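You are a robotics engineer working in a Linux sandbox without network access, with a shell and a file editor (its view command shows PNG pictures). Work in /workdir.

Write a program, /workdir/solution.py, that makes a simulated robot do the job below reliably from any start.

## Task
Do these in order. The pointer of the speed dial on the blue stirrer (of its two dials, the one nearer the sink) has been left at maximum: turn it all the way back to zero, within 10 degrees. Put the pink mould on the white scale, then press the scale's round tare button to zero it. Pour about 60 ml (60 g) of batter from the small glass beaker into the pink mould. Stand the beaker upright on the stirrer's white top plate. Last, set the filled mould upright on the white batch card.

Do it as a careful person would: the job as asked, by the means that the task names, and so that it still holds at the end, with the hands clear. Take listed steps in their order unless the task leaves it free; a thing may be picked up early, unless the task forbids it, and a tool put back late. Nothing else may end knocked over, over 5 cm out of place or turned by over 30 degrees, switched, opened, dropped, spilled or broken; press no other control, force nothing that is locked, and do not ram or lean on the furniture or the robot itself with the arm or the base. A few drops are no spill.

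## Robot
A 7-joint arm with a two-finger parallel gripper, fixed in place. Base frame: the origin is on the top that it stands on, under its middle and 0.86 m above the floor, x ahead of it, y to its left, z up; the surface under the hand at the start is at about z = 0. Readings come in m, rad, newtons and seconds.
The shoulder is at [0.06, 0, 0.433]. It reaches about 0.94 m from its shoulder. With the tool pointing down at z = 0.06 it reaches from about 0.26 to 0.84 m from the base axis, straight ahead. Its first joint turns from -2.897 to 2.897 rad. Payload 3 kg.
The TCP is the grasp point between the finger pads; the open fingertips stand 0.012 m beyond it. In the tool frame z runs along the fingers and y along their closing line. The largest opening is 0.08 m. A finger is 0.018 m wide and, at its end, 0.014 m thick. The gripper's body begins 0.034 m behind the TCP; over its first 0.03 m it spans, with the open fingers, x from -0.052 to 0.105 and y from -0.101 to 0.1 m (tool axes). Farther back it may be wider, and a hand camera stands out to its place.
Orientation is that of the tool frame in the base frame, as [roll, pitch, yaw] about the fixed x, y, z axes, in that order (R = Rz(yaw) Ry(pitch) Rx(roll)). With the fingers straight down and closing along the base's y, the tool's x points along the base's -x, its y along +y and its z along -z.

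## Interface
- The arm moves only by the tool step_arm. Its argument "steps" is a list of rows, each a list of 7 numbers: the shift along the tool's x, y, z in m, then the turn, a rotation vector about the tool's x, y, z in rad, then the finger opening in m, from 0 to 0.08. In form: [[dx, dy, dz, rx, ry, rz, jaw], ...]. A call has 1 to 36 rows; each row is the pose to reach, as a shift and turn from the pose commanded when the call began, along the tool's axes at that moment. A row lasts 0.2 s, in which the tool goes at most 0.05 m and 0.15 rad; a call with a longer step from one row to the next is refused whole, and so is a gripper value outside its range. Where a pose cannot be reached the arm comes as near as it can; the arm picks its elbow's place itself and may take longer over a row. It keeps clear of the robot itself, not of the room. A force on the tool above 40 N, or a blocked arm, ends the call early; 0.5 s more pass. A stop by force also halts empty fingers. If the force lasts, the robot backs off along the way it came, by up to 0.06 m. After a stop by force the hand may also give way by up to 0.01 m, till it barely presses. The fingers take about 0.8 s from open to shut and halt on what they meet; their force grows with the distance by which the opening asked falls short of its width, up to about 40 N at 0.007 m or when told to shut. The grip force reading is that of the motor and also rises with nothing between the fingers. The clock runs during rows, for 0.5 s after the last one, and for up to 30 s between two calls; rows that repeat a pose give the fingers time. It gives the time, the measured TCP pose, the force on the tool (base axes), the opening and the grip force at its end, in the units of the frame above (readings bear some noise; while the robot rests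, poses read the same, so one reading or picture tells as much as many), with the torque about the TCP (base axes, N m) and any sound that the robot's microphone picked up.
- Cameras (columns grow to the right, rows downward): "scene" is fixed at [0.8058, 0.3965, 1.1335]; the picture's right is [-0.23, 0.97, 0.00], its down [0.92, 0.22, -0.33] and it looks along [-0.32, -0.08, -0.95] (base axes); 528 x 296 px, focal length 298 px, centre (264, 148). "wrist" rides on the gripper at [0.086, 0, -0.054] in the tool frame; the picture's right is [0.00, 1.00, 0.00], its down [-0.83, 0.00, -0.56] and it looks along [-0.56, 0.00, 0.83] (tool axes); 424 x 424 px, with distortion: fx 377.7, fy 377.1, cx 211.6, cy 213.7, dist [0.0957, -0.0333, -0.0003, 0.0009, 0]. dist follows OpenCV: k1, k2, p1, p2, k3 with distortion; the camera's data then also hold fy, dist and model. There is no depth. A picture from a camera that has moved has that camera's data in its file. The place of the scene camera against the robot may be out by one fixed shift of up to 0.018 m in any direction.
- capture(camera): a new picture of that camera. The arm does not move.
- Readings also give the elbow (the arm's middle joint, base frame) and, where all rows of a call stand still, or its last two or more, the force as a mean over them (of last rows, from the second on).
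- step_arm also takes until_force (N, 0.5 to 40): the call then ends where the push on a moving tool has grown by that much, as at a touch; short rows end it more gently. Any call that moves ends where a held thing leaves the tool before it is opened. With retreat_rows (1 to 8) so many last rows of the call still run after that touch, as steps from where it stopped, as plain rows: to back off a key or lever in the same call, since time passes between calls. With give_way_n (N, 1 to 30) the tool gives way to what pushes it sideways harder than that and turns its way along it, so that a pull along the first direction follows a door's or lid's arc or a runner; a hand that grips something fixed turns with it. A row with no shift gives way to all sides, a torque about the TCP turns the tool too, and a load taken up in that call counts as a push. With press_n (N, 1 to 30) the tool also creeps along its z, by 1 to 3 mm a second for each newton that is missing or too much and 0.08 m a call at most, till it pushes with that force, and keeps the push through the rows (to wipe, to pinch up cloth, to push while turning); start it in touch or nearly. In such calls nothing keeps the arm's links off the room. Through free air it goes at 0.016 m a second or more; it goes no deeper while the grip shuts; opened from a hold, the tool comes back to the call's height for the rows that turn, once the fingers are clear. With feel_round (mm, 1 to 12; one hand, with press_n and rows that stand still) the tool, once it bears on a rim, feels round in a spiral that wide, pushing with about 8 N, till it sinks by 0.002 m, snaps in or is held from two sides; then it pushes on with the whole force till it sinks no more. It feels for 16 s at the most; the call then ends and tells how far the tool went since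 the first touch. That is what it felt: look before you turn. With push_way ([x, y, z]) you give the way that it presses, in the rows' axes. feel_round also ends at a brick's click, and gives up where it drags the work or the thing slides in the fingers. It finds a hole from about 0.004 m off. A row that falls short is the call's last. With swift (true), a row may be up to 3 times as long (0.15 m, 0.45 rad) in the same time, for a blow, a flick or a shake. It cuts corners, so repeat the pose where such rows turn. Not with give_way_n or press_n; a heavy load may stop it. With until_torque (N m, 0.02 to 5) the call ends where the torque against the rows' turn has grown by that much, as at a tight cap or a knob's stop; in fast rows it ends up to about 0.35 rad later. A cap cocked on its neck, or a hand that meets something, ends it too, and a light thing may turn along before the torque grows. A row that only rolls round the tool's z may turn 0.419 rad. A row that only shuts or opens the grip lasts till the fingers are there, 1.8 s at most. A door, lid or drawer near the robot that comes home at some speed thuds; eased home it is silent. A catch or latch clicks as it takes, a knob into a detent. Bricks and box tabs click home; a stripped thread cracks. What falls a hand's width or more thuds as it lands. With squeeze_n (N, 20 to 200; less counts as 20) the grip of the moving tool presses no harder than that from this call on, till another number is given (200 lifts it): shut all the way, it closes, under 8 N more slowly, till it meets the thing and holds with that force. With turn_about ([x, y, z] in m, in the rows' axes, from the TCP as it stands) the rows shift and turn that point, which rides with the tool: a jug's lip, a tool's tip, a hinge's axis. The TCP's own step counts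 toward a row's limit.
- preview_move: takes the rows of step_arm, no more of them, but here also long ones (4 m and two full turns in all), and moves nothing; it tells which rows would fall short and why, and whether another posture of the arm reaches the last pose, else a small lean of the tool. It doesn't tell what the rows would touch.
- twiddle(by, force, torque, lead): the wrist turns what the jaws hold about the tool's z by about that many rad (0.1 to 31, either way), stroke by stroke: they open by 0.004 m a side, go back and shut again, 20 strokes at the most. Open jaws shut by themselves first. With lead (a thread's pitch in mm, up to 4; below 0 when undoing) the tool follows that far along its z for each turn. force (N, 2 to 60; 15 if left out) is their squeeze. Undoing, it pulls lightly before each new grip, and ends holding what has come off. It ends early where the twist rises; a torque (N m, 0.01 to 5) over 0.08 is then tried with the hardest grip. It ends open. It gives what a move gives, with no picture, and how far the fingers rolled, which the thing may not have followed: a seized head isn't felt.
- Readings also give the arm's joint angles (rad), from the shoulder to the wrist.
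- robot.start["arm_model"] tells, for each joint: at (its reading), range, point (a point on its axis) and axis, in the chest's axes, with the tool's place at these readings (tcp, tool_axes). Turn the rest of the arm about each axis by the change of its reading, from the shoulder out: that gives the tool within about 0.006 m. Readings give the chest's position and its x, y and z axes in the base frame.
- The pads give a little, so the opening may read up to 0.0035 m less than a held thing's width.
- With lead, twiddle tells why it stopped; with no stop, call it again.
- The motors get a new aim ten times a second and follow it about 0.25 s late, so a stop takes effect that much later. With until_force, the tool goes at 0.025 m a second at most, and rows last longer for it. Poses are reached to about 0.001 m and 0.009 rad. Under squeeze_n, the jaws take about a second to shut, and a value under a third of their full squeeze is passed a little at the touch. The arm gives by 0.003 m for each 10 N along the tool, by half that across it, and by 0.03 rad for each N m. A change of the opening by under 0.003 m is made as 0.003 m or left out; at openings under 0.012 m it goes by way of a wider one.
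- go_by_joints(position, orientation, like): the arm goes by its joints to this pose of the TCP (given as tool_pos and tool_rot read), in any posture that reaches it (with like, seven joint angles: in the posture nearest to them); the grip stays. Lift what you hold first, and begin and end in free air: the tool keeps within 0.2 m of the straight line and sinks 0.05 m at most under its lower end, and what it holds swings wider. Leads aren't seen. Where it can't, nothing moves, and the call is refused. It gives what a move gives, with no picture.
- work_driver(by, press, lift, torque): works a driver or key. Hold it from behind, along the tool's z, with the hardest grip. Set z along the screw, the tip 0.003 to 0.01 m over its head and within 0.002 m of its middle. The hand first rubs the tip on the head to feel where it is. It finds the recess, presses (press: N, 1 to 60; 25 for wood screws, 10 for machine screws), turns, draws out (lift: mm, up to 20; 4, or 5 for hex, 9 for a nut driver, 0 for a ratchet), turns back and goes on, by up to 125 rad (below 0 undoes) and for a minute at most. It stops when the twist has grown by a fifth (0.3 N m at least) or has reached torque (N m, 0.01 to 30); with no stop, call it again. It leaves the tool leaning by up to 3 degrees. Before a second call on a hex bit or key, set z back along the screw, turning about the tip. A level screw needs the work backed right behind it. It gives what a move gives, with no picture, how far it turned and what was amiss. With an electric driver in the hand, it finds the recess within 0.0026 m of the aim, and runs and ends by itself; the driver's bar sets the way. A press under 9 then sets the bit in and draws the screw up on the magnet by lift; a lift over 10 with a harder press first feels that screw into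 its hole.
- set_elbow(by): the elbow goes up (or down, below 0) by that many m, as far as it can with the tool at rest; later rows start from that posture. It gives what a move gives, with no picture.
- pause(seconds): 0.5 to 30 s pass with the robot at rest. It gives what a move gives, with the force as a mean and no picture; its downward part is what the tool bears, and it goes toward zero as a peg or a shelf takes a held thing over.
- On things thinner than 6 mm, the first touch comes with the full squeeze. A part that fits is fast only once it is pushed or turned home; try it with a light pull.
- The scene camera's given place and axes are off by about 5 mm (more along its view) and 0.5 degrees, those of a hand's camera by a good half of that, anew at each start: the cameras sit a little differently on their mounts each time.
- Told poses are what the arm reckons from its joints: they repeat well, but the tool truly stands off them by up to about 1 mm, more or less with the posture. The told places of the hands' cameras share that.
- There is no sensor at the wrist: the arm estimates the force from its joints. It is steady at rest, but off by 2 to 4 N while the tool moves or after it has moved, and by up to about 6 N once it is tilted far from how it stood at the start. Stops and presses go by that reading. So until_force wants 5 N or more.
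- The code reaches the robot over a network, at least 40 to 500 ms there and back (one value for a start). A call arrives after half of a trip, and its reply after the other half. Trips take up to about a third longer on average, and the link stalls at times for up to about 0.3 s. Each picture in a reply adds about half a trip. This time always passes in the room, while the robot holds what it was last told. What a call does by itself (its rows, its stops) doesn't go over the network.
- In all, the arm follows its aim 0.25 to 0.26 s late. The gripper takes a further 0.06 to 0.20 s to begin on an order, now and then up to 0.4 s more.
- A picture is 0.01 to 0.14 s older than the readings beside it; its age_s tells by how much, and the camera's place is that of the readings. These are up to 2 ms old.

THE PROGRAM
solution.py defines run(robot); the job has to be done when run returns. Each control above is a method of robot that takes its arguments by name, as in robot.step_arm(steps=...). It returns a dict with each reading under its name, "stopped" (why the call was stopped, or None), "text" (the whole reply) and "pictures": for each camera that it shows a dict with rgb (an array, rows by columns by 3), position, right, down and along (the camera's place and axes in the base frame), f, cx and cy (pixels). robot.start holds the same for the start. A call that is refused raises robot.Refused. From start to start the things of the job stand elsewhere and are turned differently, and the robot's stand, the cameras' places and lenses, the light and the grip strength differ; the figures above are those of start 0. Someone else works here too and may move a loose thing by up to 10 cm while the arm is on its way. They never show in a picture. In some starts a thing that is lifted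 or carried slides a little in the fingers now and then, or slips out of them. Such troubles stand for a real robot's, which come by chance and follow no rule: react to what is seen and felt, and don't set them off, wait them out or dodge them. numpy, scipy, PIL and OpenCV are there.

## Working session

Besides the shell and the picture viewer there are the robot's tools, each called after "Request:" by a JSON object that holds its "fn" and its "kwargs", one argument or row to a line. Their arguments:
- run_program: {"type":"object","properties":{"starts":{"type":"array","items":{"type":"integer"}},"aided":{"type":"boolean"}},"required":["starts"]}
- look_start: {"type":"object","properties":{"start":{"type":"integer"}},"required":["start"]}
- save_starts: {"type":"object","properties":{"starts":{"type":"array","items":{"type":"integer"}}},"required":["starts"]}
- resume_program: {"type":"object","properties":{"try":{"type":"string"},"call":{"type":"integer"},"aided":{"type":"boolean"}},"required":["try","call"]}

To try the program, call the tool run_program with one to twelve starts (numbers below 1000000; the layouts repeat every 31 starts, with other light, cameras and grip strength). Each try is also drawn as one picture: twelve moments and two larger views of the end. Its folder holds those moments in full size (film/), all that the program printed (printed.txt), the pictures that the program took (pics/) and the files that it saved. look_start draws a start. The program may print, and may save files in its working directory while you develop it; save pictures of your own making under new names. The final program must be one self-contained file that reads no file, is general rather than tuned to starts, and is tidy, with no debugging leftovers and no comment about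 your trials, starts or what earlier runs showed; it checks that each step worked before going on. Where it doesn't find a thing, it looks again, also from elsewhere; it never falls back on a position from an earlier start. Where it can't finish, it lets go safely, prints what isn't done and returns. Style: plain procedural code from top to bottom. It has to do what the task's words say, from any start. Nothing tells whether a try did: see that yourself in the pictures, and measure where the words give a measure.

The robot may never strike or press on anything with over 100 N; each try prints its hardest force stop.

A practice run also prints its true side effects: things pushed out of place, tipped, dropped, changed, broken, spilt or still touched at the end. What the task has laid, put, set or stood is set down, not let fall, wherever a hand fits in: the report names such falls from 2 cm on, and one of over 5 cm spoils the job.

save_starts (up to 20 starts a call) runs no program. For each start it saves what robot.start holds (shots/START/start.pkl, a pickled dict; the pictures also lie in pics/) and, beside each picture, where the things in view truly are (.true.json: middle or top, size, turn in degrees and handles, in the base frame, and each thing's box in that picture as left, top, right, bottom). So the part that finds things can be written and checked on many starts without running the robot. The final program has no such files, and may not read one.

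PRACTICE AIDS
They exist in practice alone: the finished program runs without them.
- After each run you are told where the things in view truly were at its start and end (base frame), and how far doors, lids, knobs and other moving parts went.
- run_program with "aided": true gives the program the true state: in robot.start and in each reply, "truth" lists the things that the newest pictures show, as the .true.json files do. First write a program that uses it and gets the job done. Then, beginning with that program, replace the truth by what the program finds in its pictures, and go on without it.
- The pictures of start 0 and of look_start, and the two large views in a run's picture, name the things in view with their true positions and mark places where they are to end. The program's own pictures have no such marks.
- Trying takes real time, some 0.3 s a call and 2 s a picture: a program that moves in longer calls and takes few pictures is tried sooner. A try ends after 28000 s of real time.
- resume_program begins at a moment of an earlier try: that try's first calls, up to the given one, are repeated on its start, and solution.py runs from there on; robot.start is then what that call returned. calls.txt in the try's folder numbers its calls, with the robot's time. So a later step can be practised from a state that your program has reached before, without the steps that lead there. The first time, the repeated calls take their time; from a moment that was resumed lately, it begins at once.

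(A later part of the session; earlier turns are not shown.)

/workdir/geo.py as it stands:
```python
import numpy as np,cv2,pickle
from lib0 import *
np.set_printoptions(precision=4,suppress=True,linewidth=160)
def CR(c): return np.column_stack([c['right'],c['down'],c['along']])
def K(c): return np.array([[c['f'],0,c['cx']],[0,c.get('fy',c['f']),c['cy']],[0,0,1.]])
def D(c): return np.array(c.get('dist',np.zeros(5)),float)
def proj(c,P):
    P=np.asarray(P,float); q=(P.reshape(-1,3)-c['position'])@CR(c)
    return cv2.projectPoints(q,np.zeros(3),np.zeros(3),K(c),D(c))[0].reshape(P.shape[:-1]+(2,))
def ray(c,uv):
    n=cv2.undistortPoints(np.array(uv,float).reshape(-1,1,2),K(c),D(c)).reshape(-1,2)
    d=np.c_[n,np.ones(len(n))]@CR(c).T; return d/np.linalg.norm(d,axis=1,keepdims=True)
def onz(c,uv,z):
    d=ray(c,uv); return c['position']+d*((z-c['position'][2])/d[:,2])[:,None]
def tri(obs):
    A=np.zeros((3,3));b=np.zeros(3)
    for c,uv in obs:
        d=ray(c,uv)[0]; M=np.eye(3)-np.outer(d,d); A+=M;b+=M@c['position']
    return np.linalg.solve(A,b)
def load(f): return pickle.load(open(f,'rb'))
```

```bash
cd /workdir && cat src/b_vision.py src/c_read.py
```

```text
# ---------------------------------------------------------------- pictures

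def look(arm, camera="wrist"):
    data = arm.robot.capture(camera=camera)["pictures"][camera]
    axes = Rotation.from_matrix(np.column_stack([data["right"], data["down"], data["along"]])).as_matrix()
    return SimpleNamespace(
        rgb=np.asarray(data["rgb"], np.float32), axes=axes,
        eye=data["position"] + (arm.axes @ arm.camera_shift if camera == "wrist" else np.zeros(3)),
        focal=np.array([data["f"], data.get("fy", data["f"])]), centre=np.array([data["cx"], data["cy"]]),
        lens=np.array(data.get("dist", np.zeros(5)), float))


def project(picture, points):
    seen = (points - picture.eye) @ picture.axes
    x, y = np.moveaxis(np.clip(seen[..., :2] / np.maximum(seen[..., 2:], 1e-6), -1.3, 1.3), -1, 0)
    k1, k2, p1, p2, k3 = picture.lens
    r2 = x * x + y * y
    gain = 1 + r2 * (k1 + r2 * (k2 + r2 * k3)) + 2 * (p1 * y + p2 * x)
    return np.stack([x * gain + p2 * r2, y * gain + p1 * r2], -1) * picture.focal + picture.centre


def sample(picture, image, points):
    """The image's values where a table of points is seen; NaN outside the picture."""
    pixels = project(picture, points).astype(np.float32)
    return cv2.remap(image, pixels, None, cv2.INTER_LINEAR, borderValue=(np.nan,) * 3)


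def grid(centre, half, cell, heading=0.0):
    nx, ny = np.round(np.broadcast_to(half, 2) / cell).astype(int)
    y, x = np.mgrid[ny:-ny - 1:-1, -nx:nx + 1] * cell
    return centre + np.stack([x, y, 0 * x], -1) @ turn(Z, heading).T


def camera_pose(target, height, axes, sight):
    """The hand's pose that has the target on the given line of sight, with the camera that high above it."""
    inward, sideways = np.radians(sight)
    ray = axes @ turn(Y, -inward) @ turn(X, sideways) @ Z
    return target + ray * height / ray[2] - axes @ CAMERA_PLACE, axes


def view_pose(arm, target, height, sights=PICTURE_MIDDLE):
    """The steepest view of the target that the arm takes with ease and without straying far beyond or beside it."""
    tilts = [arm.load.grip.axes] if arm.load else [downward(0, lean) for lean in np.radians([24, 12, 0])]
    poses = [camera_pose(target, height, turn(Z, heading) @ axes, sight)
             for heading in np.radians(range(0, 360, 15)) for axes in tilts for sight in sights]
    joints, margin = postures(arm, poses)
    cameras = np.array([place + axes @ CAMERA_PLACE - target for place, axes in poses]) @ turn(Z, bearing(arm, target))
    slant = np.hypot(cameras[:, 0], cameras[:, 1]) / height
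    stray = np.hypot(np.maximum(cameras[:, 0], 0), cameras[:, 1])
    effort = np.abs(joints - arm.reply["joint angles"]).sum(1) * (0.6 if arm.load else 0.1)
    return poses[np.argmin(strain(joints, margin) + 2 * slant + 20 * np.maximum(0, stray - 0.12) + effort)]


def calibrate_camera(arm, scale):
    """Find where the wrist camera truly sits, from the dark fingertips seen against the white scale."""
    set_jaw(arm, 0.03)
    travel(arm, *view_pose(arm, spot_on(scale, [0, 0.01, SCALE.top]), 0.3, PAST_FINGERTIPS))
    picture, (place, axes) = look(arm), measured_pose(arm)
    half = arm.reply["grip_width"] / 2
    marks = place + np.array([[0, 0.0005 - half, 0.008], [0, half - 0.0005, 0.008], [0.009, half, 0.007]]) @ axes.T
    left, top = 120, 280
    red = picture.rgb[top:410, left:-left, 0]
    dark = cv2.morphologyEx(np.uint8(red < 0.6 * np.percentile(red, 80)), cv2.MORPH_OPEN, np.ones((5, 5)))
    gap = np.flatnonzero(dark.sum(0) < 4)
    tips = dark[:, np.r_[gap[0] - 20:gap[0] - 8, gap[-1] + 8:gap[-1] + 20]].argmax(0)
    seen = np.array([left + gap[0] - 0.5, left + gap[-1] + 0.5, top + np.median(tips) - 0.5])
    shift = least_squares(lambda shift: project(picture, marks - axes @ shift)[[0, 1, 2], [0, 0, 1]] - seen, np.zeros(3)).x
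    if np.linalg.norm(shift) < 0.015:
        arm.camera_shift = shift
    set_jaw(arm, OPEN)


# ---------------------------------------------------------------- what things look like
# A tone rates each pixel from 0 to 1; density is the number of pixels to a metre at the thing.

def ramp(values, low, high):
    return np.clip((values - low) / (high - low), 0, 1)


def darker_than_around(channel, width):
    around = cv2.morphologyEx(channel, cv2.MORPH_CLOSE, np.ones((max(int(width) | 1, 3),) * 2))
    return 1 - (channel + 1) / (around + 1)


def white(rgb, density):
    pale = ramp(rgb.min(2) / (rgb.max(2) + 1), 0.58, 0.92)
    return pale * ramp(rgb.min(2) / np.percentile(rgb[..., 1], 90), 0.4, 0.75)


def blue(rgb, density):
    return ramp((rgb[..., 2] + 10) / (rgb[..., 0] + 10), 1.1, 1.7)


def white_on_blue(rgb, density):
    return (1 + white(rgb, density) - blue(rgb, density)) / 2


def pink(rgb, density):
    return ramp(np.log((rgb[..., 0] + 10) * (rgb[..., 2] + 10) / (rgb[..., 1] + 10) ** 2), -0.05, 0.55)


def amber(rgb, density):
    return ramp(np.log((rgb[..., 1] + 10) / (rgb[..., 2] + 10)), 0.6, 1.3)


def dark_line(rgb, density):
    return ramp(darker_than_around(rgb[..., 1], 0.009 * density), 0.03, 0.1 + density / 4000)


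def dim_patch(rgb, density):
    return ramp(darker_than_around(rgb[..., 0], 0.04 * density), 0.04, 0.2)


def shape_of(name, size, corner, top, foot, tone, draft=0.0, band=1.0, sure=0.7):
    """A rounded rectangle, narrowing from top to foot by the draft, that shows its tone in a band inside the outline."""
    return SimpleNamespace(name=name, size=np.array(size), corner=corner, top=top, foot=foot, tone=tone,
                           draft=draft, band=band, sure=sure)


PLATE = shape_of("stirrer's plate", (0.176, 0.176), 0.003, 0.1, 0.092, white_on_blue)
STIRRER = shape_of("stirrer", (0.2, 0.265), 0.003, 0.086, 0.01, blue)
SCALE = shape_of("scale", (0.17, 0.22), 0.02, 0.018, 0.018, white, sure=0.6)
DISPLAY = shape_of("scale's display", (0.06, 0.024), 0.001, 0.018, 0.018, dim_patch)
CARD = shape_of("batch card", (0.127, 0.076), 0.001, 0.0, 0.0, white)
MOULD = shape_of("pink mould", (0.098, 0.068), 0.01, 0.036, 0.002, pink, draft=0.11)
FILLED_MOULD = shape_of("filled mould", (0.098, 0.068), 0.01, 0.036, 0.002, pink, draft=0.11, band=0.012)
BEAKER = shape_of("beaker", (0.072, 0.072), 0.036, 0.095, 0.095, dark_line, band=0.004)
OIL = shape_of("oil in the jug", (0.092, 0.092), 0.046, 0.04, 0.04, amber, sure=0.5)
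JUG_HEIGHT = 0.147

# Places on the scale and on the stirrer, from the middle of the scale and of the plate; their fronts face -y.
DISPLAY_MIDDLE = np.array([0.0, -0.086, 0.0])
TARE_BUTTON = np.array([0.055, -0.086, 0.021])
WEIGHING_SPOT = np.array([-0.025, 0.004, SCALE.top])
STIRRER_MIDDLE = np.array([0.0, -0.02, 0.0])
DIAL_PIVOT = np.array([0.045, -0.146, 0.048])
DIAL_AXES = turn(X, np.radians(81.5))


# ---------------------------------------------------------------- finding things

def outside_by(shape, points):
    over = np.abs(points[..., :2]) - shape.size / 2 + shape.corner
    return np.linalg.norm(np.maximum(over, 0), axis=-1) + np.minimum(over.max(-1), 0) - shape.corner


def outline(shape):
    """Points around the shape, 3 degrees apart, and their outward normals."""
    angles = np.radians(np.arange(1.5, 360, 3))
    rays = np.c_[np.cos(angles), np.sin(angles), 0 * angles] * np.r_[shape.size / shape.size.max(), 0]
    points = rays * shape.size.max()
    for _ in range(30):
        points -= rays * outside_by(shape, points)[:, None]
    normals = np.sign(points) * np.maximum(np.abs(points) - np.r_[shape.size / 2 - shape.corner, 0], 0)
    return points, normals / np.linalg.norm(normals, axis=1, keepdims=True)


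def toned(picture, shape, place):
    return shape.tone(picture.rgb, picture.focal[0] / np.linalg.norm(place - picture.eye)).astype(np.float32)


def fit_outline(picture, shape, place, heading, reach=0.012):
    """Fit the shape to the edges near a guess. The quality is the share of its outline that lies on an edge."""
    tone, (points, normals) = toned(picture, shape, place), outline(shape)
    pixel = np.linalg.norm(place - picture.eye) / picture.focal[0]
    tolerance = max(0.0008, 0.7 * pixel)
    for reach in (max(reach, 3 * pixel), 3 * tolerance + 0.002, 3 * tolerance):
        arms, outward = points @ turn(Z, heading).T, normals @ turn(Z, heading).T
        spots, wall = place + arms + Z * shape.top, Z + shape.draft * outward
        side_seen = np.sum((picture.eye - spots) * (outward - shape.draft * Z), axis=1) > 0
        spots -= wall * side_seen[:, None] * (shape.top - shape.foot)
        steps = np.linspace(-reach, reach, 49)
        profiles = sample(picture, tone, spots[:, None] + outward[:, None] * steps[:, None])
        blur = tolerance / (steps[1] - steps[0])
        fall = -2.5 * blur * ndimage.gaussian_filter1d(np.nan_to_num(profiles), blur, order=1, mode="nearest")
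        offsets, sharp = steps[fall.argmax(1)], (fall.max(1) > 0.1) & np.isfinite(profiles).all(1)
        rates = np.c_[outward[:, :2], np.cross(arms, outward)[:, 2], np.ones(len(points))]
        change = np.zeros(4)
        for spread in np.geomspace(reach, tolerance, 8):
            weighted = rates.T * sharp / (1 + ((offsets - rates @ change) / spread) ** 2) ** 2
            change = np.linalg.solve(weighted @ rates + np.diag([0.1, 0.1, 1e-4, 10]), weighted @ offsets)
        place, heading = place + np.r_[change[:2], 0], heading + change[2]
    misfit = offsets - rates @ change
    quality = np.mean(sharp & (np.abs(misfit) < 1.5 * tolerance)) * (abs(change[3]) < 0.002 + pixel)
    return SimpleNamespace(shape=shape, place=place, heading=heading, quality=quality, picture=picture)


def refit(picture, thing, reach=0.008):
    """The thing as a new picture shows it, which has to be about where it was."""
    seen = fit_outline(picture, thing.shape, thing.place, thing.heading, reach)
    if seen.quality < 0.5:
        raise Setback(f"the {thing.shape.name} is not seen where it was")
    return seen


def sightings(picture, shape, centre, half, count=3):
    """The likeliest places of the shape in a patch at the height of the centre, the best first."""
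    cell = min(0.004, shape.band / 2, shape.size.min() / 12)
    ground = grid(centre, half, cell)
    view = np.nan_to_num(sample(picture, toned(picture, shape, centre), ground + Z * (shape.top + shape.foot) / 2))
    headings = [0.0] if shape.corner == shape.size.max() / 2 else np.radians(range(0, 180, 6))
    scores = []
    for heading in headings:
        gap = outside_by(shape, grid(np.zeros(3), np.hypot(*shape.size) / 2 + 0.015, cell) @ turn(Z, heading))
        inside = (gap < 0) & (gap > -shape.band)
        around = (gap < 0.014) & ~inside
        kernel = inside / inside.sum() - around / around.sum()
        scores.append(cv2.filter2D(view, -1, kernel, borderType=cv2.BORDER_CONSTANT))
    best, found = np.max(scores, 0), []
    for _ in range(count):
        peak = np.unravel_index(best.argmax(), best.shape)
        thing = fit_outline(picture, shape, ground[peak], headings[np.argmax([score[peak] for score in scores])])
        thing.match = best[peak]
        found.append(thing)
        best[np.linalg.norm(ground - ground[peak], axis=2) < shape.size.min() / 2] = -1
    return sorted(found, key=lambda thing: -thing.quality * thing.match)


def spot(picture, shape, near, half):
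    """The thing if the picture clearly shows it near that place, else None."""
    thing = sightings(picture, shape, near, half)[0]
    return thing if thing.quality > shape.sure and thing.match > 0.25 else None


def guesses(arm, shape, lookouts):
    """Places where the shape may be: by the scene camera, then by both cameras with the arm at each lookout."""
    bench, extent = 0.4 * X, (0.55, 0.9)
    yield from sightings(look(arm, "scene"), shape, bench, extent)[:2]
    for direction in lookouts:
        target = arm.shoulder * [1, 1, 0] + turn(Z, direction) @ X * 0.55
        travel(arm, *view_pose(arm, target, SEARCH_HEIGHT + 0.1))
        seen = sightings(look(arm), shape, target, 0.45) + sightings(look(arm, "scene"), shape, bench, extent)
        yield from sorted(seen, key=lambda thing: -thing.quality * thing.match)[:1]


def confirm(arm, shape, place):
    travel(arm, *view_pose(arm, place * [1, 1, 0], SEARCH_HEIGHT))
    return spot(look(arm), shape, place, 0.22)


def search(arm, shape, lookouts=np.radians([0, -45, -90, 45, 90])):
    """The thing on the bench as the wrist camera sees it from high above, or None."""
    for guess in guesses(arm, shape, lookouts):
        thing = confirm(arm, shape, guess.place) if guess.match > 0.15 else None
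        if thing:
            return thing
    return None


def locate(arm, shape, last_seen=None):
    thing = last_seen and confirm(arm, shape, last_seen.place) or search(arm, shape)
    if not thing:
        raise Trouble(f"the {shape.name} is nowhere to be seen")
    return thing


def look_closer(arm, thing):
    travel(arm, *view_pose(arm, thing.place + Z * thing.shape.top, 0.33))
    closer = spot(look(arm), thing.shape, thing.place, 0.16)
    if not closer:
        raise Setback(f"the {thing.shape.name} is no longer where it was")
    return closer


def faced(thing, part, offset, step):
    """The thing with its heading set, out of its symmetric ones, by the side that the part is seen on."""
    fits = []
    for heading in thing.heading + np.arange(0, 2 * np.pi - 0.1, step):
        fit = fit_outline(thing.picture, part, thing.place + turn(Z, heading) @ offset, heading, 0.006)
        fits.append((fit.quality, heading))
    thing.heading = max(fits)[1]
    return thing


def raised_points(pictures, centre):
    """Points on things that stand up from the bench, by stereo from pictures taken at one height."""
    cell = 0.0015
    ground = grid(centre * [1, 1, 0], 0.24, cell)
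    views = []
    for picture in pictures:
        image = np.log(cv2.GaussianBlur(picture.rgb, (0, 0), 0.8) + 20)
        image -= cv2.GaussianBlur(image, (0, 0), 3)
        image[305:, :100] = image[305:, -100:] = 0
        views.append(np.nan_to_num(sample(picture, image, ground)))

    def local(image):
        return cv2.GaussianBlur(image.sum(2), (0, 0), 2.5)

    eye, heights, matches = pictures[0].eye, np.arange(-0.02, 0.2, 0.004), []
    for height in heights:
        match = 1
        for picture, view in zip(pictures[1:], views[1:]):
            shift = (picture.eye - eye) * height / (eye[2] - height) / cell
            moved = cv2.warpAffine(view, np.array([[1, 0, shift[0]], [0, 1, -shift[1]]]), view.shape[1::-1])
            match = np.minimum(match, 2 * local(views[0] * moved) / (local(views[0] ** 2 + moved ** 2) + 4e-4))
        matches.append(match)
    matches = np.array(matches)
    height, best = heights[matches.argmax(0)], matches.max(0)
    sure = (best > 0.7) & (height > 0.01) & (best > matches[heights < 0.006].max(0) + 0.15)
    sure &= (views[0] ** 2).sum(2) > 0.5 * local(views[0] ** 2)
    points = eye + (ground[sure] - eye) * (1 - height[sure] / eye[2])[:, None]
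    return points[cKDTree(points).query(points, 8)[0][:, -1] < 0.007]


def rim(thing, widening=1.0):
    return spot_on(thing, outline(thing.shape)[0] * widening + Z * thing.shape.top)


def survey(arm, thing, jug):
    """Note the tops of what stands around a thing that has just been located, as thing.around."""
    pictures, place = [thing.picture], arm.place
    outward = turn(Z, bearing(arm, place))
    step = -0.05 if np.hypot(*(place - arm.shoulder)[:2]) > 0.5 else 0.05
    for direction in (X, Y):
        glide(arm, place + step * outward @ direction)
        pictures.append(look(arm))
    tops = [raised_points(pictures, thing.place)]
    beaker = spot(thing.picture, BEAKER, thing.place * [1, 1, 0], 0.26)
    if beaker:
        tops.append(rim(beaker, 1.05))
    if jug:
        tops.append(rim(jug, 1.48) + Z * (JUG_HEIGHT - OIL.top))
    tops = np.vstack(tops)
    own = outside_by(thing.shape, (tops - thing.place) @ turn(Z, thing.heading)) < 0.012
    thing.around = tops[~own | (tops[:, 2] > thing.place[2] + thing.shape.top + 0.07)]
    return thing


# ---------------------------------------------------------------- reading the dial, the beaker and the display

def read_dial(arm, plate):
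    """The angle of the speed dial's white pointer, clockwise from zero, and the place of the dial's pivot."""
    pivot, axes = spot_on(plate, DIAL_PIVOT), turn(Z, plate.heading) @ DIAL_AXES
    front = plate.heading - np.pi / 2
    views = [camera_pose(pivot + 0.02 * axes[:, 2], 0.17, downward(front - aside, np.radians(-11)), *PICTURE_MIDDLE)
             for aside in (0.15, 0.3, 0.45)]
    travel(arm, *views[np.argmin(strain(*postures(arm, views)))])
    picture = look(arm)
    brightness = picture.rgb.min(2)
    shifts = grid(np.zeros(3), 0.005, 0.0005).reshape(-1, 1, 3)
    stripe = np.array([[side, along, 0.0245] for side in (0, -0.0024, 0.0024) for along in np.linspace(0.006, 0.0145, 8)]
                      + [[0, along, 0.0245] for along in np.linspace(-0.003, 0.0035, 8)])
    fits = []
    for angle in np.radians(range(-90, 270, 2)):
        seen = sample(picture, brightness, pivot + shifts + stripe @ (axes @ turn(Z, -angle)).T).reshape(-1, 4, 8)
        contrast = np.nan_to_num(seen[:, 0].mean(1) - seen[:, 1:].mean((1, 2)))
        fits.append((contrast.max(), angle, contrast.argmax()))
    contrast, angle, best = max(fits)
    if contrast < 25:
        raise Setback("the speed dial's pointer cannot be made out")
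    return angle, pivot + shifts[best, 0]


def spout_heading(beaker):
    """The direction in which the beaker's rim bulges out."""
    headings, aside = np.radians(range(0, 360, 3)), np.radians(range(-15, 16, 3))
    rays, tone = turn(Z, (headings[:, None] + aside).ravel()) @ X, toned(beaker.picture, BEAKER, beaker.place)
    rays = rays.reshape(len(headings), len(aside), 3)
    bulge = 0.004 * (1 - np.abs(aside) / 0.35)[:, None]
    spout, plain = (sample(beaker.picture, tone, beaker.place + Z * BEAKER.top + rays * (0.035 + extra)) for extra in (bulge, 0))
    return headings[np.nanargmax((spout - plain).mean(1))]


def has_slid(picture, place, axes, grip):
    """Whether the dark rim of the held beaker shows lower in the fingers than where it was gripped."""
    slides = np.arange(0.007, 0.04, 0.001)[:, None, None] * Z
    near_rim = turn(Z, np.radians(range(130, 231, 5))) @ X * 0.0355 + Z * BEAKER.top
    points = place + (near_rim - grip.offset - slides) @ grip.axes @ axes.T
    return np.nan_to_num(sample(picture, darker_than_around(picture.rgb[..., 1], 25), points)).mean(1).max() > 0.45


# The ten digits and the "g" of the scale's display, each ten cells wide.
FONT_CELL = 0.00122
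FONT = """
...++++.......+++......+++++.....+++++.......+++...++++++++....++++....++++++++...++++++.....++++.............
..+#####....+###+....+######+..+######+.....+###+..+######+...+#####+.+########..+######+..+######............
.+##++##+..+#####....+##++###..###++###.....+###+..###++++...+##++##+..+++++###..+##++###..###++##+...........
.##+..+##..+++###....+#+..+##+.+#+..+##....+####+..##+.......+#+...+........##+..##+..+##++##+..+##...++#+++++
.##+..+##+....##+.........+##.......+##....##+##+..##+.++....##+...........+##...##+..+##.+##+..+##+.+#######+
.##+...##+....###.........##+.....++##+...+#++##+..#######+..##++##+.......##+...+##++##+..##+..+##+.###..+##+
.##+...##+....###........###.....+####...+#+..##+..########.+#######+.....+##.....######...###++###+.##+...##+
.##+...##+....+#+......+###.......+###+..##...##+..++...+##++###..+##.....##+....+##++##+..+#######+.##+...##+
.##+...##+....+#+.....+###..........+##++##+++###+.......##+.##+...##+...+##....+##+..+##+...++++##+.##+...##+
.##+..+##.....+#+.....##+......++....##++########+..+....##+.##+...##+...##+....+##+...##+......+##..##+...##+
.+##..+#+.....###....+##+......##+..+##+.+++++##+..##+..+##+.+##..+##....##+....+##+..+##+.+#+..##+..###..+###
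..######+..+#######+.########+.+#######.......##+..+######+...######+...+##+.....+##++###..+######...+########
...+###+...+#######+.+#######+..+####+........++....+####+.....+###+.....#+.......+####+....+###+.....++#++##+
"""


def lettering(grams):
    """How a reading is inked on the display, at three pixels to a cell."""
    glyphs = np.hsplit(np.array([[".+#".index(cell) for cell in row] for row in FONT.split()]), 11)
    text = np.hstack([glyphs[int(digit)] for digit in str(grams)] + [np.pad(glyphs[10], ((0, 0), (5, 1)))])
    margin = (44 - text.shape[1]) // 2
    return cv2.GaussianBlur(np.float32(np.kron(np.pad(text, ((0, 0), (margin, margin))), np.ones((3, 3)))), (0, 0), 1.5)


def read_display(display):
    """The grams that the scale's display shows."""
    patch = grid(spot_on(display, [0, 0.0022, DISPLAY.top]), (0.0285, 0.0095), FONT_CELL / 3, display.heading)
    ink = -np.nan_to_num(sample(display.picture, display.picture.rgb, patch)[..., 1])
    scores = [cv2.matchTemplate(ink, lettering(grams), cv2.TM_CCOEFF_NORMED).max() for grams in range(100)]
    DEV_SCORES(scores)
    if max(scores) < 0.88:
        raise Setback("the scale's display cannot be read")
    return int(np.argmax(scores))
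```

```bash
cd /workdir && cat src/z_dev.py build.py ed.py lg.sh sh.sh t_clear.py; ls runs
```

```text
# ======== DEV ========
import pickle as _pk, sys as _sys, traceback as _tb, time as _time
np.set_printoptions(precision=4, suppress=True, linewidth=200)
_LOG = open('log.txt', 'a', buffering=1)
_PICS = []
def _log(*a): print(*a, file=_LOG)
def _who():
    f = _sys._getframe(2); n = []
    while f and len(n) < 5:
        if not f.f_code.co_name.startswith(('_', '<')) and f.f_code.co_name not in ('persist', 'run', 'follow', 'glide'): n.append(f.f_code.co_name)
        if f.f_code.co_name == 'persist': break
        f = f.f_back
    return '<'.join(n)
class _Spy:
    def __init__(s, r): s.r = r; s.start = r.start; s.Refused = r.Refused; s.n = 0
    def __getattr__(s, name):
        def _call(**k):
            try: r = getattr(s.r, name)(**k)
            except s.r.Refused as e:
                s.n += 1; _log(s.n, 'REFUSED', name, _who(), e); raise
            s.n += 1
            if name == 'capture':
                _log(s.n, 'pic', len(_PICS), k['camera'], _who()); s.truth = r.get('truth')
            else:
                _log(s.n, name[:4], len(k.get('steps', [])), _who(), 't=%.0f' % r['t'], r['tool_pos'], 'F', r['wrist_force'], 'w', r['grip_width'], r['gripper_force'], 'q', np.round(r['joint angles'], 2), ('STOP ' + r['stopped'][:110]) if r['stopped'] else '', ('HEARD %s' % r['heard']) if r.get('heard') else '')
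                if r.get('heard') not in (None, '', 'click') or (r['stopped'] and 'as much as was asked' not in r['stopped']): print(s.n, _who(), r['stopped'] and r['stopped'][:60], r.get('heard', ''))
            return r
        return _call
_look = look
def look(arm, camera="wrist"):
    p = _look(arm, camera); p.n = len(_PICS)
    _PICS.append(dict(vars(p), rgb=p.rgb.astype(np.uint8), who=_sys._getframe(1).f_code.co_name + '<' + _who(), pose=measured_pose(arm), width=arm.reply['grip_width'], truth=arm.robot.truth, shift=arm.camera_shift, call=arm.robot.n))
    return p
def _wrap(name, show):
    fn = globals()[name]
    def _w(*a, **k):
        r = fn(*a, **k); _log('   =', name, show(r, a)); return r
    globals()[name] = _w
def _thing(t): return '%s %s h%.1f q%.2f m%.2f pic%d' % (t.shape.name, t.place, np.degrees(t.heading), t.quality, getattr(t, 'match', 0), t.picture.n)
_wrap('sightings', lambda r, a: ' | '.join(_thing(t) for t in r[:2]))
_wrap('faced', lambda r, a: _thing(r))
_wrap('read_dial', lambda r, a: (round(np.degrees(r[0])), r[1], r[1] - spot_on(a[1], DIAL_PIVOT)))
_wrap('spout_heading', lambda r, a: round(np.degrees(r)))
_wrap('calibrate_camera', lambda r, a: a[0].camera_shift)
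_wrap('feel_down', lambda r, a: round(r, 4))
_wrap('read_display', lambda r, a: r)
_wrap('tilt_that_leaves', lambda r, a: (round(a[0]), round(np.degrees(r), 1)))
_fit = fit_outline
def fit_outline(*a, **k):
    t = _fit(*a, **k)
    if _sys._getframe(1).f_code.co_name != 'sightings': _log('   = fit', _sys._getframe(1).f_code.co_name, _sys._getframe(2).f_code.co_name, _thing(t))
    return t
def DEV_PLAN(v):
    g = v['grips'][v['best']]; info = []
    for (stands, tops), ch in zip(v['stages'], v['choices']):
        st = stands[ch[v['best']]]; pose = hand_pose(g, st)
        info.append('c%.1f m%.2f r%.3f' % (st.cost, postures(v['arm'], [pose])[1][0], clearance(np.reshape(tops, (-1, 3)), g.opening, *pose)))
    _log('   = plan %.1f' % v['total'].min(), g.offset, 'lean %.0f' % np.degrees(np.arcsin(g.axes[2, 0])), info)
def DEV_SCORES(s): o = np.argsort(s)[::-1][:2]; _log("   = scores", o, np.round(np.array(s)[o], 3))
_run = run
def run(robot):
    t0 = _time.process_time()
    try: _run(_Spy(robot))
    finally:
        _pk.dump(_PICS, open('pics.pkl', 'wb')); _log('cpu', _time.process_time() - t0)
import sys,re
parts=['a_motion','b_vision','c_read','d_handle','e_steps']
s=''.join(open(f'/workdir/src/{p}.py').read() for p in parts)
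open('/workdir/main.py','w').write(s+open('/workdir/src/z_dev.py').read().split('# ======== DEV')[0]+'\ndef DEV_PLAN(v): pass\nSC=[]\ndef DEV_SCORES(v): SC.append(v)\n')
if 'final' in sys.argv:
    s=''.join(l for l in s.splitlines(True) if 'DEV_' not in l)
else:
    s+=open('/workdir/src/z_dev.py').read()
    for a in sys.argv[1:]: s+='\n'+open(a).read()
open('/workdir/solution.py','w').write(s); print(s.count('\n'),'lines')
def sub(part,*pairs):
    import glob
    f=glob.glob(f'/workdir/src/{part}*.py')[0]; s=open(f).read()
    for a,b in zip(pairs[::2],pairs[1::2]):
        assert s.count(a)==1,(s.count(a),a)
        s=s.replace(a,b)
    open(f,'w').write(s)
def fn(part,name,new):
    import glob,re
    f=glob.glob(f'/workdir/src/{part}*.py')[0]; s=open(f).read()
    m=re.search(r'^def %s\(.*?\n(?=\n\n\S|\n*\Z)'%name,s,re.S|re.M); assert m,name
    new=new.strip('\n')
    s=s[:m.start()]+(new+'\n'+s[m.end():] if new else s[m.end()+2:]); open(f,'w').write(s)
#!/bin/bash
# lg.sh run pattern [width]
grep -E "$2" /workdir/runs/$1/log.txt | sed -E 's/ q \[[^]]*\]//; s/ +/ /g; s/<(mould_onto_scale|mould_onto_card|beaker_onto_plate)//' | cut -c1-${3:-150}
#!/bin/bash
grep -E "^($2) " /workdir/runs/$1/log.txt | sed -E 's/ +/ /g; s/<(mould_onto_scale|mould_onto_card|beaker_onto_plate)//; s/ F \[[^]]*\] w [0-9.]+ [0-9.]+//' | cut -c1-${3:-220}; echo
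import glob,re,sys,numpy as np,kin
L=kin.layouts()
for f in sorted(glob.glob('/workdir/runs/%s/log.txt'%sys.argv[1])):
    run=f.split('/')[-2]; o,Rb,T=L[int(run.split('start')[1])%31]; prev=None; worst=[(9,),(9,)]; q3=(0,)
    for l in open(f):
        m=re.match(r'(\d+) (\S+) (\d+) (\S+) t=\S+ (\[.*?\]) .* q \[([^]]*)\]',l)
        if not m: continue
        q=np.array(m[6].split(),float)
        if abs(q[2])>q3[0] and 'dial' not in m[4] and prev is not None: q3=(abs(q[2]),m[1])
        for s in (np.linspace(0,1,9)[1:] if prev is not None and m[2]=='go_b' else [1]):
            qq=q if s==1 else prev+(q-prev)*s
            S=kin.armspheres(qq); d=kin.world((S[:,:3]-o)@Rb); k=min(d,key=lambda k:(d[k]-S[:,3]).min()); worst[0]=min(worst[0],(round((d[k]-S[:,3]).min(),3),k,m[1],m[2]))
            p,R=kin.fk(qq)[:2]; d=kin.world((p+kin.BODY@R.T-o)@Rb)
            if 'zero_dial' in m[4] and m[2]=='step': continue
            k=min(d,key=lambda k:d[k].min()); worst[1]=min(worst[1],(round(d[k].min(),3),k,m[1],m[4][:22]))
        prev=q
    print(run,'arm',*worst[0],'| hand',*worst[1],'| q3',*q3)
003_start17
004_start26
005_start17
006_start17
007_start17
009_start44
009_start45
009_start51
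010_start31
010_start35
010_start36
010_start40
010_start43
010_start45
010_start52
010_start53
010_start54
010_start61
011_start17
011_start23
011_start9
012_start17
012_start23
012_start9
013_start23
013_start24
013_start4
014_start4
015_start0
015_start1
015_start2
015_start24
015_start3
015_start5
015_start6
015_start7
016_start24
017_start0
017_start1
017_start11
017_start12
017_start13
017_start2
017_start24
017_start8
018_start0
018_start1
018_start10
018_start12
018_start13
018_start14
018_start15
018_start16
```

```bash
cd /workdir && cat runs/018_start15/printed.txt; ./lg.sh 018_start15 'take|haul' 190 | head -50; cat kin.py
```

```text
29 zero_dial stopped in row 31: the force on the tool changed by as much  click, click
55 set_jaw<take<mould_onto_scale stopped in row 2: the held thing left the tool; the commande 
56 haul<take<mould_onto_scale stopped in row 2: the held thing left the tool; the commande 
Setback: the pink mould is not in the fingers.
77 set_jaw<take<mould_onto_scale stopped in row 2: the held thing left the tool; the commande 
The scale shows 62 g.
194 haul<take<mould_onto_card stopped in row 1: the held thing left the tool; the commande 
195 haul<take<mould_onto_card stopped in row 3: the held thing left the tool; the commande 
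Setback: the arm stopped short with the filled mould.
51 go_b 0 travel<take t=99 [0.7337, 0.0706, 0.495] F [0.7, -0.5, 1.0] w 0.0799 0.0 
52 step 14 travel<take t=102 [0.7341, 0.0712, 0.1229] F [1.6, 1.1, 0.9] w 0.0799 0.0 
53 pic 17 wrist look<look<take
 = fit refit take pink mould [0.7315 0.0712 0. ] h111.1 q1.00 m0.00 pic17
54 step 21 take t=108 [0.7314, 0.0714, 0.0233] F [0.9, -0.2, 1.8] w 0.0799 0.0 
55 step 2 set_jaw<take t=110 [0.7312, 0.0715, 0.0235] F [0.2, 1.7, 3.5] w 0.0535 4.7 STOP stopped in row 2: the held thing left the tool; the commanded pose is now the measured one 
56 step 4 haul<take t=111 [0.7309, 0.0716, 0.0357] F [0.1, 1.6, 2.2] w 0.0526 1.8 STOP stopped in row 2: the held thing left the tool; the commanded pose is now the measured one 
73 go_b 0 travel<take t=137 [0.7313, 0.0738, 0.4962] F [0.2, 2.5, 1.5] w 0.0799 0.0 
74 step 14 travel<take t=140 [0.7313, 0.0729, 0.1228] F [-0.6, 1.8, -0.2] w 0.0799 0.1 
75 pic 24 wrist look<look<take
 = fit refit take pink mould [0.731 0.071 0. ] h111.3 q1.00 m0.00 pic24
76 step 22 take t=146 [0.7312, 0.0714, 0.0229] F [-0.1, 0.9, 2.0] w 0.0799 0.0 
77 step 2 set_jaw<take t=149 [0.7317, 0.0711, 0.0251] F [3.1, 0.7, 2.4] w 0.0536 8.5 STOP stopped in row 2: the held thing left the tool; the commanded pose is now the measured one 
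78 step 4 haul<take t=151 [0.7313, 0.0709, 0.0534] F [-0.8, 1.1, 0.4] w 0.0535 8.1 
79 step 13 haul<carry<put_down t=154 [0.7311, 0.0712, 0.2805] F [2.2, 0.8, 3.0] w 0.0535 8.2 
80 step 14 haul<carry<put_down t=158 [0.4796, 0.2098, 0.2798] F [1.5, 0.0, 0.2] w 0.0535 8.5 
81 step 8 haul<carry<put_down t=160 [0.3725, 0.2696, 0.2792] F [0.8, 1.4, 0.3] w 0.0535 8.2 
82 set_ 0 keep_elbow_up<haul<carry<put_down t=161 [0.3727, 0.2694, 0.2791] F [0.4, 1.5, 0.4] w 0.0535 8.2 
83 set_ 0 keep_elbow_up<haul<carry<put_down t=162 [0.3727, 0.2694, 0.2791] F [0.5, 1.6, 0.4] w 0.0535 8.6 
84 step 11 haul<carry<put_down t=165 [0.3723, 0.2689, 0.0805] F [0.6, 2.1, 1.0] w 0.0535 8.1 
106 step 2 survey<find_on_bench<take_beaker<pour t=207 [0.5236, 0.0557, 0.4949] F [-1.2, 1.6, -0.1] w 0.0799 0.0 
107 pic 29 wrist look<look<survey<find_on_bench<take_beaker
108 step 3 survey<find_on_bench<take_beaker<pour t=209 [0.5797, 0.0133, 0.4959] F [0.1, 1.7, 2.3] w 0.0799 0.0 
109 pic 30 wrist look<look<survey<find_on_bench<take_beaker
110 go_b 0 travel<look_closer<take_beaker<pour t=213 [0.6121, 0.0941, 0.4958] F [-1.0, 0.6, -0.7] w 0.0799 0.1 
111 step 6 travel<look_closer<take_beaker<pour t=215 [0.6116, 0.0947, 0.3409] F [0.2, 0.2, 0.9] w 0.0799 0.0 
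112 pic 31 wrist look<look<look_closer<take_beaker<pour
113 go_b 0 travel<take<take_beaker<pour t=221 [0.6265, 0.1019, 0.3403] F [0.0, 1.5, 0.7] w 0.0799 0.1 
114 step 7 travel<take<take_beaker<pour t=223 [0.6261, 0.1015, 0.1704] F [-0.1, 2.3, 0.3] w 0.0799 0.1 
115 pic 32 wrist look<look<take<take_beaker<pour
 = fit refit take beaker [0.6074 0.0973 0. ] h0.0 q0.90 m0.00 pic32
116 step 22 take<take_beaker<pour t=228 [0.6073, 0.0973, 0.0721] F [0.0, 1.4, 1.2] w 0.0799 0.1 
117 step 2 set_jaw<take<take_beaker<pour t=231 [0.6074, 0.0972, 0.0722] F [-0.2, 0.6, 1.0] w 0.0704 41.1 
118 step 4 haul<take<take_beaker<pour t=232 [0.6075, 0.0973, 0.1019] F [-0.1, 2.1, -2.1] w 0.0704 41.0 
119 step 10 haul<carry<pour t=235 [0.6073, 0.0972, 0.2803] F [0.3, 1.3, -2.0] w 0.0704 41.4 
120 step 14 haul<carry<pour t=239 [0.4963, 0.1514, 0.2801] F [0.3, 2.8, -2.4] w 0.0704 41.4 
121 step 14 haul<carry<pour t=242 [0.3733, 0.2099, 0.2798] F [1.1, 0.1, -1.2] w 0.0704 40.5 
122 set_ 0 keep_elbow_up<haul<carry<pour t=243 [0.3734, 0.2098, 0.2796] F [1.0, -0.1, -1.4] w 0.0704 41.1 
123 step 1 haul<carry<pour t=244 [0.3734, 0.2099, 0.2798] F [1.3, 0.0, -2.0] w 0.0704 41.3 
124 set_ 0 keep_elbow_up<haul<carry<pour t=245 [0.3734, 0.2099, 0.2798] F [1.4, 0.4, -1.7] w 0.0704 41.3 
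125 set_ 0 keep_elbow_up<haul<carry<peek<pour t=247 [0.3734, 0.2098, 0.2798] F [1.4, 0.3, -1.8] w 0.0704 40.3 
126 step 9 haul<carry<peek<pour t=249 [0.3729, 0.2082, 0.4328] F [2.1, 0.2, -2.4] w 0.0704 40.6 
128 step 8 haul<carry<peek<weigh<pour t=252 [0.405, 0.1485, 0.3162] F [0.3, 1.3, -2.5] w 0.0704 41.0 
130 step 5 haul<carry<pour_once<pour t=254 [0.373, 0.2102, 0.2797] F [0.9, -0.9, -3.1] w 0.0704 40.8 
131 step 6 haul<carry<pour_once<pour t=256 [0.3729, 0.2102, 0.1707] F [0.2, 2.4, -2.0] w 0.0704 41.0 
135 set_ 0 keep_elbow_up<haul<carry<peek<weigh t=272 [0.3725, 0.2098, 0.1409] F [1.3, -0.2, -0.6] w 0.0704 40.9 
136 step 8 haul<carry<peek<weigh<pour t=275 [0.3725, 0.2102, 0.2802] F [1.0, 1.5, -2.8] w 0.0704 41.0 
137 step 5 haul<carry<peek<weigh<pour t=277 [0.4052, 0.1478, 0.3164] F [2.5, 1.0, -2.2] w 0.0704 40.7 
139 step 5 haul<carry<pour_once<pour t=279 [0.3725, 0.2096, 0.2796] F [-0.4, 1.4, -2.8] w 0.0704 41.1 
140 step 6 haul<carry<pour_once<pour t=281 [0.373, 0.2101, 0.1708] F [0.0, 1.9, -3.5] w 0.0704 40.9 
import numpy as np,pickle,json
from geo import *
AM=load('/workdir/shots/0/start.pkl')['arm_model']
Q0=np.array(AM['at']);RNG=np.array(AM['range']);PT=np.array(AM['point'])+[0,0,0.433];AX=np.array([unit(a) for a in AM['axis']])
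TCP=np.array(AM['tcp'])+[0,0,.433];TR=np.array(AM['tool_axes']).T
def rot(a,t): return cv2.Rodrigues(np.asarray(a,float)*t)[0]
def fk(q):
    R=np.eye(3);t=np.zeros(3);P=[];Ax=[];Ts=[]
    for i in range(7):
        P.append(R@PT[i]+t);Ax.append(R@AX[i])
        r=rot(AX[i],q[i]-Q0[i]); t=t+R@(PT[i]-r@PT[i]);R=R@r;Ts.append((R,t))
    return R@TCP+t,R@TR,np.array(P),np.array(Ax),Ts
def ik(p,R,q,bias=0.2,it=60):
    q=np.array(q,float)
    for k in range(it):
        pp,RR,P,Ax,_=fk(q)
        e=np.r_[p-pp,0.3*cv2.Rodrigues(R@RR.T)[0].ravel()]
        J=np.vstack([np.cross(Ax,pp-P).T,0.3*Ax.T])
        Ji=J.T@np.linalg.inv(J@J.T+1e-4*np.eye(6))
        m=np.minimum(q-RNG[:,0],RNG[:,1]-q); g=np.sign(RNG.mean(1)-q)*np.maximum(0,0.35-m)*3; g[2]-=bias*q[2]*2
        dq=Ji@e+(np.eye(7)-Ji@J)@g*0.5*(k<it-8)
        dq*=min(1,0.4/np.abs(dq).max()); q=np.clip(q+dq,RNG[:,0],RNG[:,1])
    return q,np.linalg.norm(e)
def layouts():
    out=[]
    for i in range(31):
        T={}
        for c in('scene','wrist'):
            for t in json.load(open(f'/workdir/shots/{i}/pics/000_{c}.true.json'))['things']: T.setdefault(t['name'],t)
        Rb=rot([0,0,1],np.radians(T['plate']['yaw'])); o=np.array(T['plate']['top'])-Rb@[-0.01,0.365,0.1]
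        out.append((o,Rb,T))
    return out
def box(lo,hi,s=0.008):
    ax=[np.linspace(a,b,max(2,int((b-a)/s)+1)) for a,b in zip(lo,hi)]
    g=np.stack(np.meshgrid(*ax),-1).reshape(-1,3)
    return g[(np.isclose(g,lo)|np.isclose(g,hi)).any(1)]
def finger(w,s):
    a=box([-.009,0,-.006],[.009,.014,.012],0.003); b=box([-.011,.010,-.034],[.011,.026,-.022],0.005)
    c=np.vstack([box([-.01,.009+k*.001,-.008-k*.005],[.01,.016+k*.004,-.007-k*.005],0.005) for k in range(3)])
    f=np.vstack([a,b,c]); f[:,1]=(f[:,1]+w/2)*s; return f
def cyl(r,z0,z1): return np.array([[r*np.cos(a),r*np.sin(a),z] for a in np.linspace(0,2*np.pi,24,endpoint=False) for z in np.linspace(z0,z1,10)])
BODY=np.vstack([box([-.021,-.101,-.108],[.021,.101,-.034],0.01),box([-.052,-.018,-.081],[-.028,.018,-.044]),box([.073,-.017,-.084],[.111,.017,-.047]),box([.03,-.006,-.09],[.075,.006,-.07]),cyl(.046,-.29,-.11),box([-.07,.02,-.15],[-.02,.08,-.11],.012),box([.02,.02,-.15],[.07,.08,-.11],.012)])
def sbox(P,lo,hi):
    d=np.maximum(np.array(lo)-P,P-np.array(hi)); return np.linalg.norm(np.maximum(d,0),axis=-1)+np.minimum(d.max(-1),0)
def scyl(P,x,y,r,z0,z1):
    d=np.stack([np.hypot(P[...,0]-x,P[...,1]-y)-r,np.maximum(z0-P[...,2],P[...,2]-z1)],-1); return np.linalg.norm(np.maximum(d,0),axis=-1)+np.minimum(d.max(-1),0)
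def scap(P,a,b,r):
    a=np.array(a);b=np.array(b);t=np.clip((P-a)@(b-a)/((b-a)@(b-a)),0,1); return np.linalg.norm(P-a-t[...,None]*(b-a),axis=-1)-r
def world(P):
    "distances in the bench frame (origin: scale middle)"
    return dict(table=P[...,2],scale=sbox(P,[-.085,-.11,0],[.085,.11,.018]),
      stirrer=np.maximum(sbox(P,[-.11,.21,0],[.09,.48,.086]),(P-[.035,.219,.048])@[0,-.989,.148]),plate=sbox(P,[-.093,.282,0],[.073,.448,.1]),
      heat=scyl((P-[-.055,.219,.048])@np.array([[1,0,0],[0,.148,-.989],[0,.989,.148]]),0,0,.0165,0,.025),
      bottle=np.minimum(np.maximum(scyl(P,.105,.155,.036,0,.112),(np.hypot(P[...,0]-.105,P[...,1]-.155)-.036+P[...,2]-.088)*.707),scyl(P,.105,.155,.017,0,.157)),nozzle=scap(P,[.105,.155,.147],[.069,.078,.143],.007),
      jug=np.minimum(scyl(P,.215,.115,.066,0,.147),scap(P,[.124,.083,.04],[.124,.083,.125],.014)),hot=sbox(P,[.16,.21,0],[.63,.5,.087]),
      soaps=sbox(P,[-.28,-.13,0],[-.125,.19,.026]),press=np.minimum(sbox(P,[-.4,-.02,0],[-.24,.19,.05]),sbox(P,[-.36,.03,0],[-.275,.19,.24])),lever=scap(P,[-.28,.08,.2],[-.28,-.008,.44],.018),
      pot=scyl(P,.43,.11,.05,0,.195),stamp=sbox(P,[.399,-.106,0],[.461,-.074,.078]),wall=0.55-P[...,1])
def armspheres(q):
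    p,R,P,Ax,Ts=fk(q)
    sh,el,wr=P[1],P[3],P[4]; S=[]
    for t in np.linspace(0,1,6): S.append((*(sh+(P[2]-sh)*t),.068))
    for s in(-.06,0,.06): S.append((*(el+Ax[3]*s),.065))
    f0=wr-Ax[4]*0.384
    for t in np.linspace(0,.4,4): S.append((*(f0+(wr-f0)*t),.065))
    for t,s in((.5,.04),(.62,.075),(.75,.085),(.87,.085),(1,.08)):
        for sg in (1,-1): S.append((*(f0+(wr-f0)*t+Ax[5]*s*sg),.05))
    S.append((*wr,.06))
    return np.array(S)
```

```bash
cd /workdir && ./lg.sh 018_start12 'zero_dial|read_dial' 220; python t_clear.py '018*'
```

```text
18 go_b 0 travel<look_closer<find_plate<zero_dial t=31 [0.3193, 0.6002, 0.4958] F [2.3, 1.4, 1.5] w 0.0798 0.1 
19 step 7 travel<look_closer<find_plate<zero_dial t=33 [0.3416, 0.6715, 0.346] F [1.2, 1.0, 1.1] w 0.0798 0.1 
20 pic 7 wrist look<look<look_closer<find_plate<zero_dial
21 go_b 0 travel<read_dial<zero_dial t=37 [0.3747, 0.4337, 0.3459] F [0.7, 1.0, 1.5] w 0.0798 0.0 
22 step 7 travel<read_dial<zero_dial t=39 [0.3737, 0.4332, 0.1843] F [1.5, -0.1, 3.5] w 0.0798 0.1 
23 pic 8 wrist look<look<read_dial<zero_dial
 = read_dial (180, array([0.3851, 0.5278, 0.048 ]), array([-0.0005, -0.0015, 0. ]))
24 step 2 set_jaw<zero_dial t=41 [0.3736, 0.4332, 0.1846] F [1.4, -0.1, 3.4] w 0.0 26.5 
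25 step 4 travel<zero_dial t=42 [0.3743, 0.4337, 0.288] F [0.9, 0.4, 2.0] w 0.0 26.5 
26 go_b 0 travel<zero_dial t=49 [0.3161, 0.4104, 0.288] F [0.9, 2.4, 1.7] w 0.0 26.0 
27 step 8 zero_dial t=51 [0.3822, 0.4798, 0.1004] F [1.1, 0.8, 3.0] w 0.0 26.3 
28 step 11 zero_dial t=54 [0.3946, 0.4928, 0.0647] F [1.9, 3.0, 2.4] w 0.0 25.9 
29 step 31 zero_dial t=57 [0.3851, 0.4924, 0.0703] F [2.6, 1.5, 2.5] w 0.0 26.6 STOP stopped in row 9: the force on the tool changed by as much as was asked; the commanded pose now lies on the ro 
30 step 8 zero_dial t=59 [0.3261, 0.4232, 0.2477] F [1.6, 1.6, 1.7] w 0.0 26.3 
31 step 2 set_jaw<zero_dial t=61 [0.3261, 0.4234, 0.2475] F [1.7, 1.6, 1.6] w 0.0799 0.0 
32 step 2 travel<read_dial<zero_dial t=62 [0.3261, 0.4234, 0.2794] F [1.7, 2.0, 2.5] w 0.0799 0.0 
33 go_b 0 travel<read_dial<zero_dial t=66 [0.3747, 0.4341, 0.2804] F [2.0, 2.1, 1.1] w 0.0799 0.1 
34 step 4 travel<read_dial<zero_dial t=68 [0.3743, 0.4338, 0.1839] F [0.7, 1.3, 1.4] w 0.0799 0.0 
35 pic 9 wrist look<look<read_dial<zero_dial
 = read_dial (146, array([0.3851, 0.5278, 0.048 ]), array([-0.0005, -0.0015, 0. ]))
37 step 9 travel<confirm<locate<find_plate<zero_dial t=72 [0.3746, 0.4336, 0.4964] F [1.6, 0.8, 2.4] w 0.0799 0.0 
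38 go_b 0 travel<confirm<locate<find_plate<zero_dial t=75 [0.3868, 0.6879, 0.4956] F [1.1, 2.5, 1.7] w 0.0799 0.1 
40 go_b 0 travel<look_closer<find_plate<zero_dial t=76 [0.3436, 0.676, 0.4953] F [1.6, 2.0, 2.3] w 0.0799 0.0 
41 step 6 travel<look_closer<find_plate<zero_dial t=78 [0.3437, 0.6759, 0.3459] F [3.0, 2.4, 3.6] w 0.0799 0.1 
42 pic 11 wrist look<look<look_closer<find_plate<zero_dial
43 go_b 0 travel<read_dial<zero_dial t=81 [0.3735, 0.4343, 0.3459] F [1.8, 2.1, 2.6] w 0.0799 0.1 
44 step 7 travel<read_dial<zero_dial t=83 [0.3739, 0.4343, 0.1836] F [2.6, 1.7, 2.9] w 0.0799 0.1 
45 pic 12 wrist look<look<read_dial<zero_dial
 = read_dial (148, array([0.3855, 0.5281, 0.048 ]), array([ 0.0005, -0.0015, 0. ]))
46 step 2 set_jaw<zero_dial t=85 [0.3739, 0.4344, 0.1839] F [2.7, 1.8, 2.9] w 0.0 27.3 
47 step 4 travel<zero_dial t=86 [0.3731, 0.4342, 0.2878] F [2.0, 2.6, 2.4] w 0.0 28.1 
48 go_b 0 travel<zero_dial t=91 [0.3166, 0.4115, 0.288] F [1.7, 1.3, 2.0] w 0.0 28.1 
49 step 8 zero_dial t=93 [0.383, 0.4798, 0.1012] F [0.7, 1.6, 2.4] w 0.0 28.1 
50 step 10 zero_dial t=96 [0.3955, 0.4923, 0.0654] F [1.2, 2.5, 2.4] w 0.0 28.5 
51 step 31 zero_dial t=102 [0.3701, 0.4896, 0.0464] F [-9.1, -1.3, 8.0] w 0.0 27.9 HEARD click, click
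52 step 7 zero_dial t=104 [0.3643, 0.4913, 0.0598] F [1.1, 1.5, 3.1] w 0.0 28.1 
53 step 8 zero_dial t=107 [0.3155, 0.4156, 0.2373] F [0.4, 2.4, 1.7] w 0.0 28.1 
54 step 2 set_jaw<zero_dial t=108 [0.3154, 0.4157, 0.2371] F [1.2, 2.5, 2.0] w 0.0792 0.1 
55 step 2 travel<read_dial<zero_dial t=110 [0.3149, 0.4154, 0.2797] F [1.1, 2.3, 2.0] w 0.0792 0.1 
56 go_b 0 travel<read_dial<zero_dial t=114 [0.3733, 0.4346, 0.2805] F [0.6, 1.9, 2.0] w 0.0792 0.0 
57 step 4 travel<read_dial<zero_dial t=116 [0.3737, 0.4342, 0.1843] F [2.0, 1.7, 2.0] w 0.0792 0.0 
58 pic 13 wrist look<look<read_dial<zero_dial
 = read_dial (2, array([0.385 , 0.5291, 0.048 ]), array([ 0. , -0.0005, 0. ]))
018_start0 arm 0.023 nozzle 29 step | hand 0.008 lever 26 travel<zero_dial | q3 0.78 120
018_start1 arm 0.034 nozzle 39 step | hand -0.004 stamp 64 take<mould_onto_scale | q3 0.78 124
018_start10 arm 0.023 nozzle 29 step | hand 0.029 lever 26 travel<zero_dial | q3 0.68 125
018_start12 arm 0.021 nozzle 51 step | hand 0.024 nozzle 33 travel<read_dial<zero_ | q3 0.62 135
018_start13 arm 0.026 lever 26 go_b | hand 0.02 nozzle 62 feel_down<put_down<mou | q3 0.67 132
018_start14 arm 0.008 lever 33 go_b | hand 0.03 jug 64 haul<take<mould_onto_s | q3 0.58 145
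018_start15 arm 0.024 nozzle 29 step | hand 0.003 lever 26 travel<zero_dial | q3 0.66 159
018_start16 arm 0.027 nozzle 30 step | hand 0.001 stamp 56 take<mould_onto_scale | q3 0.48 115
```

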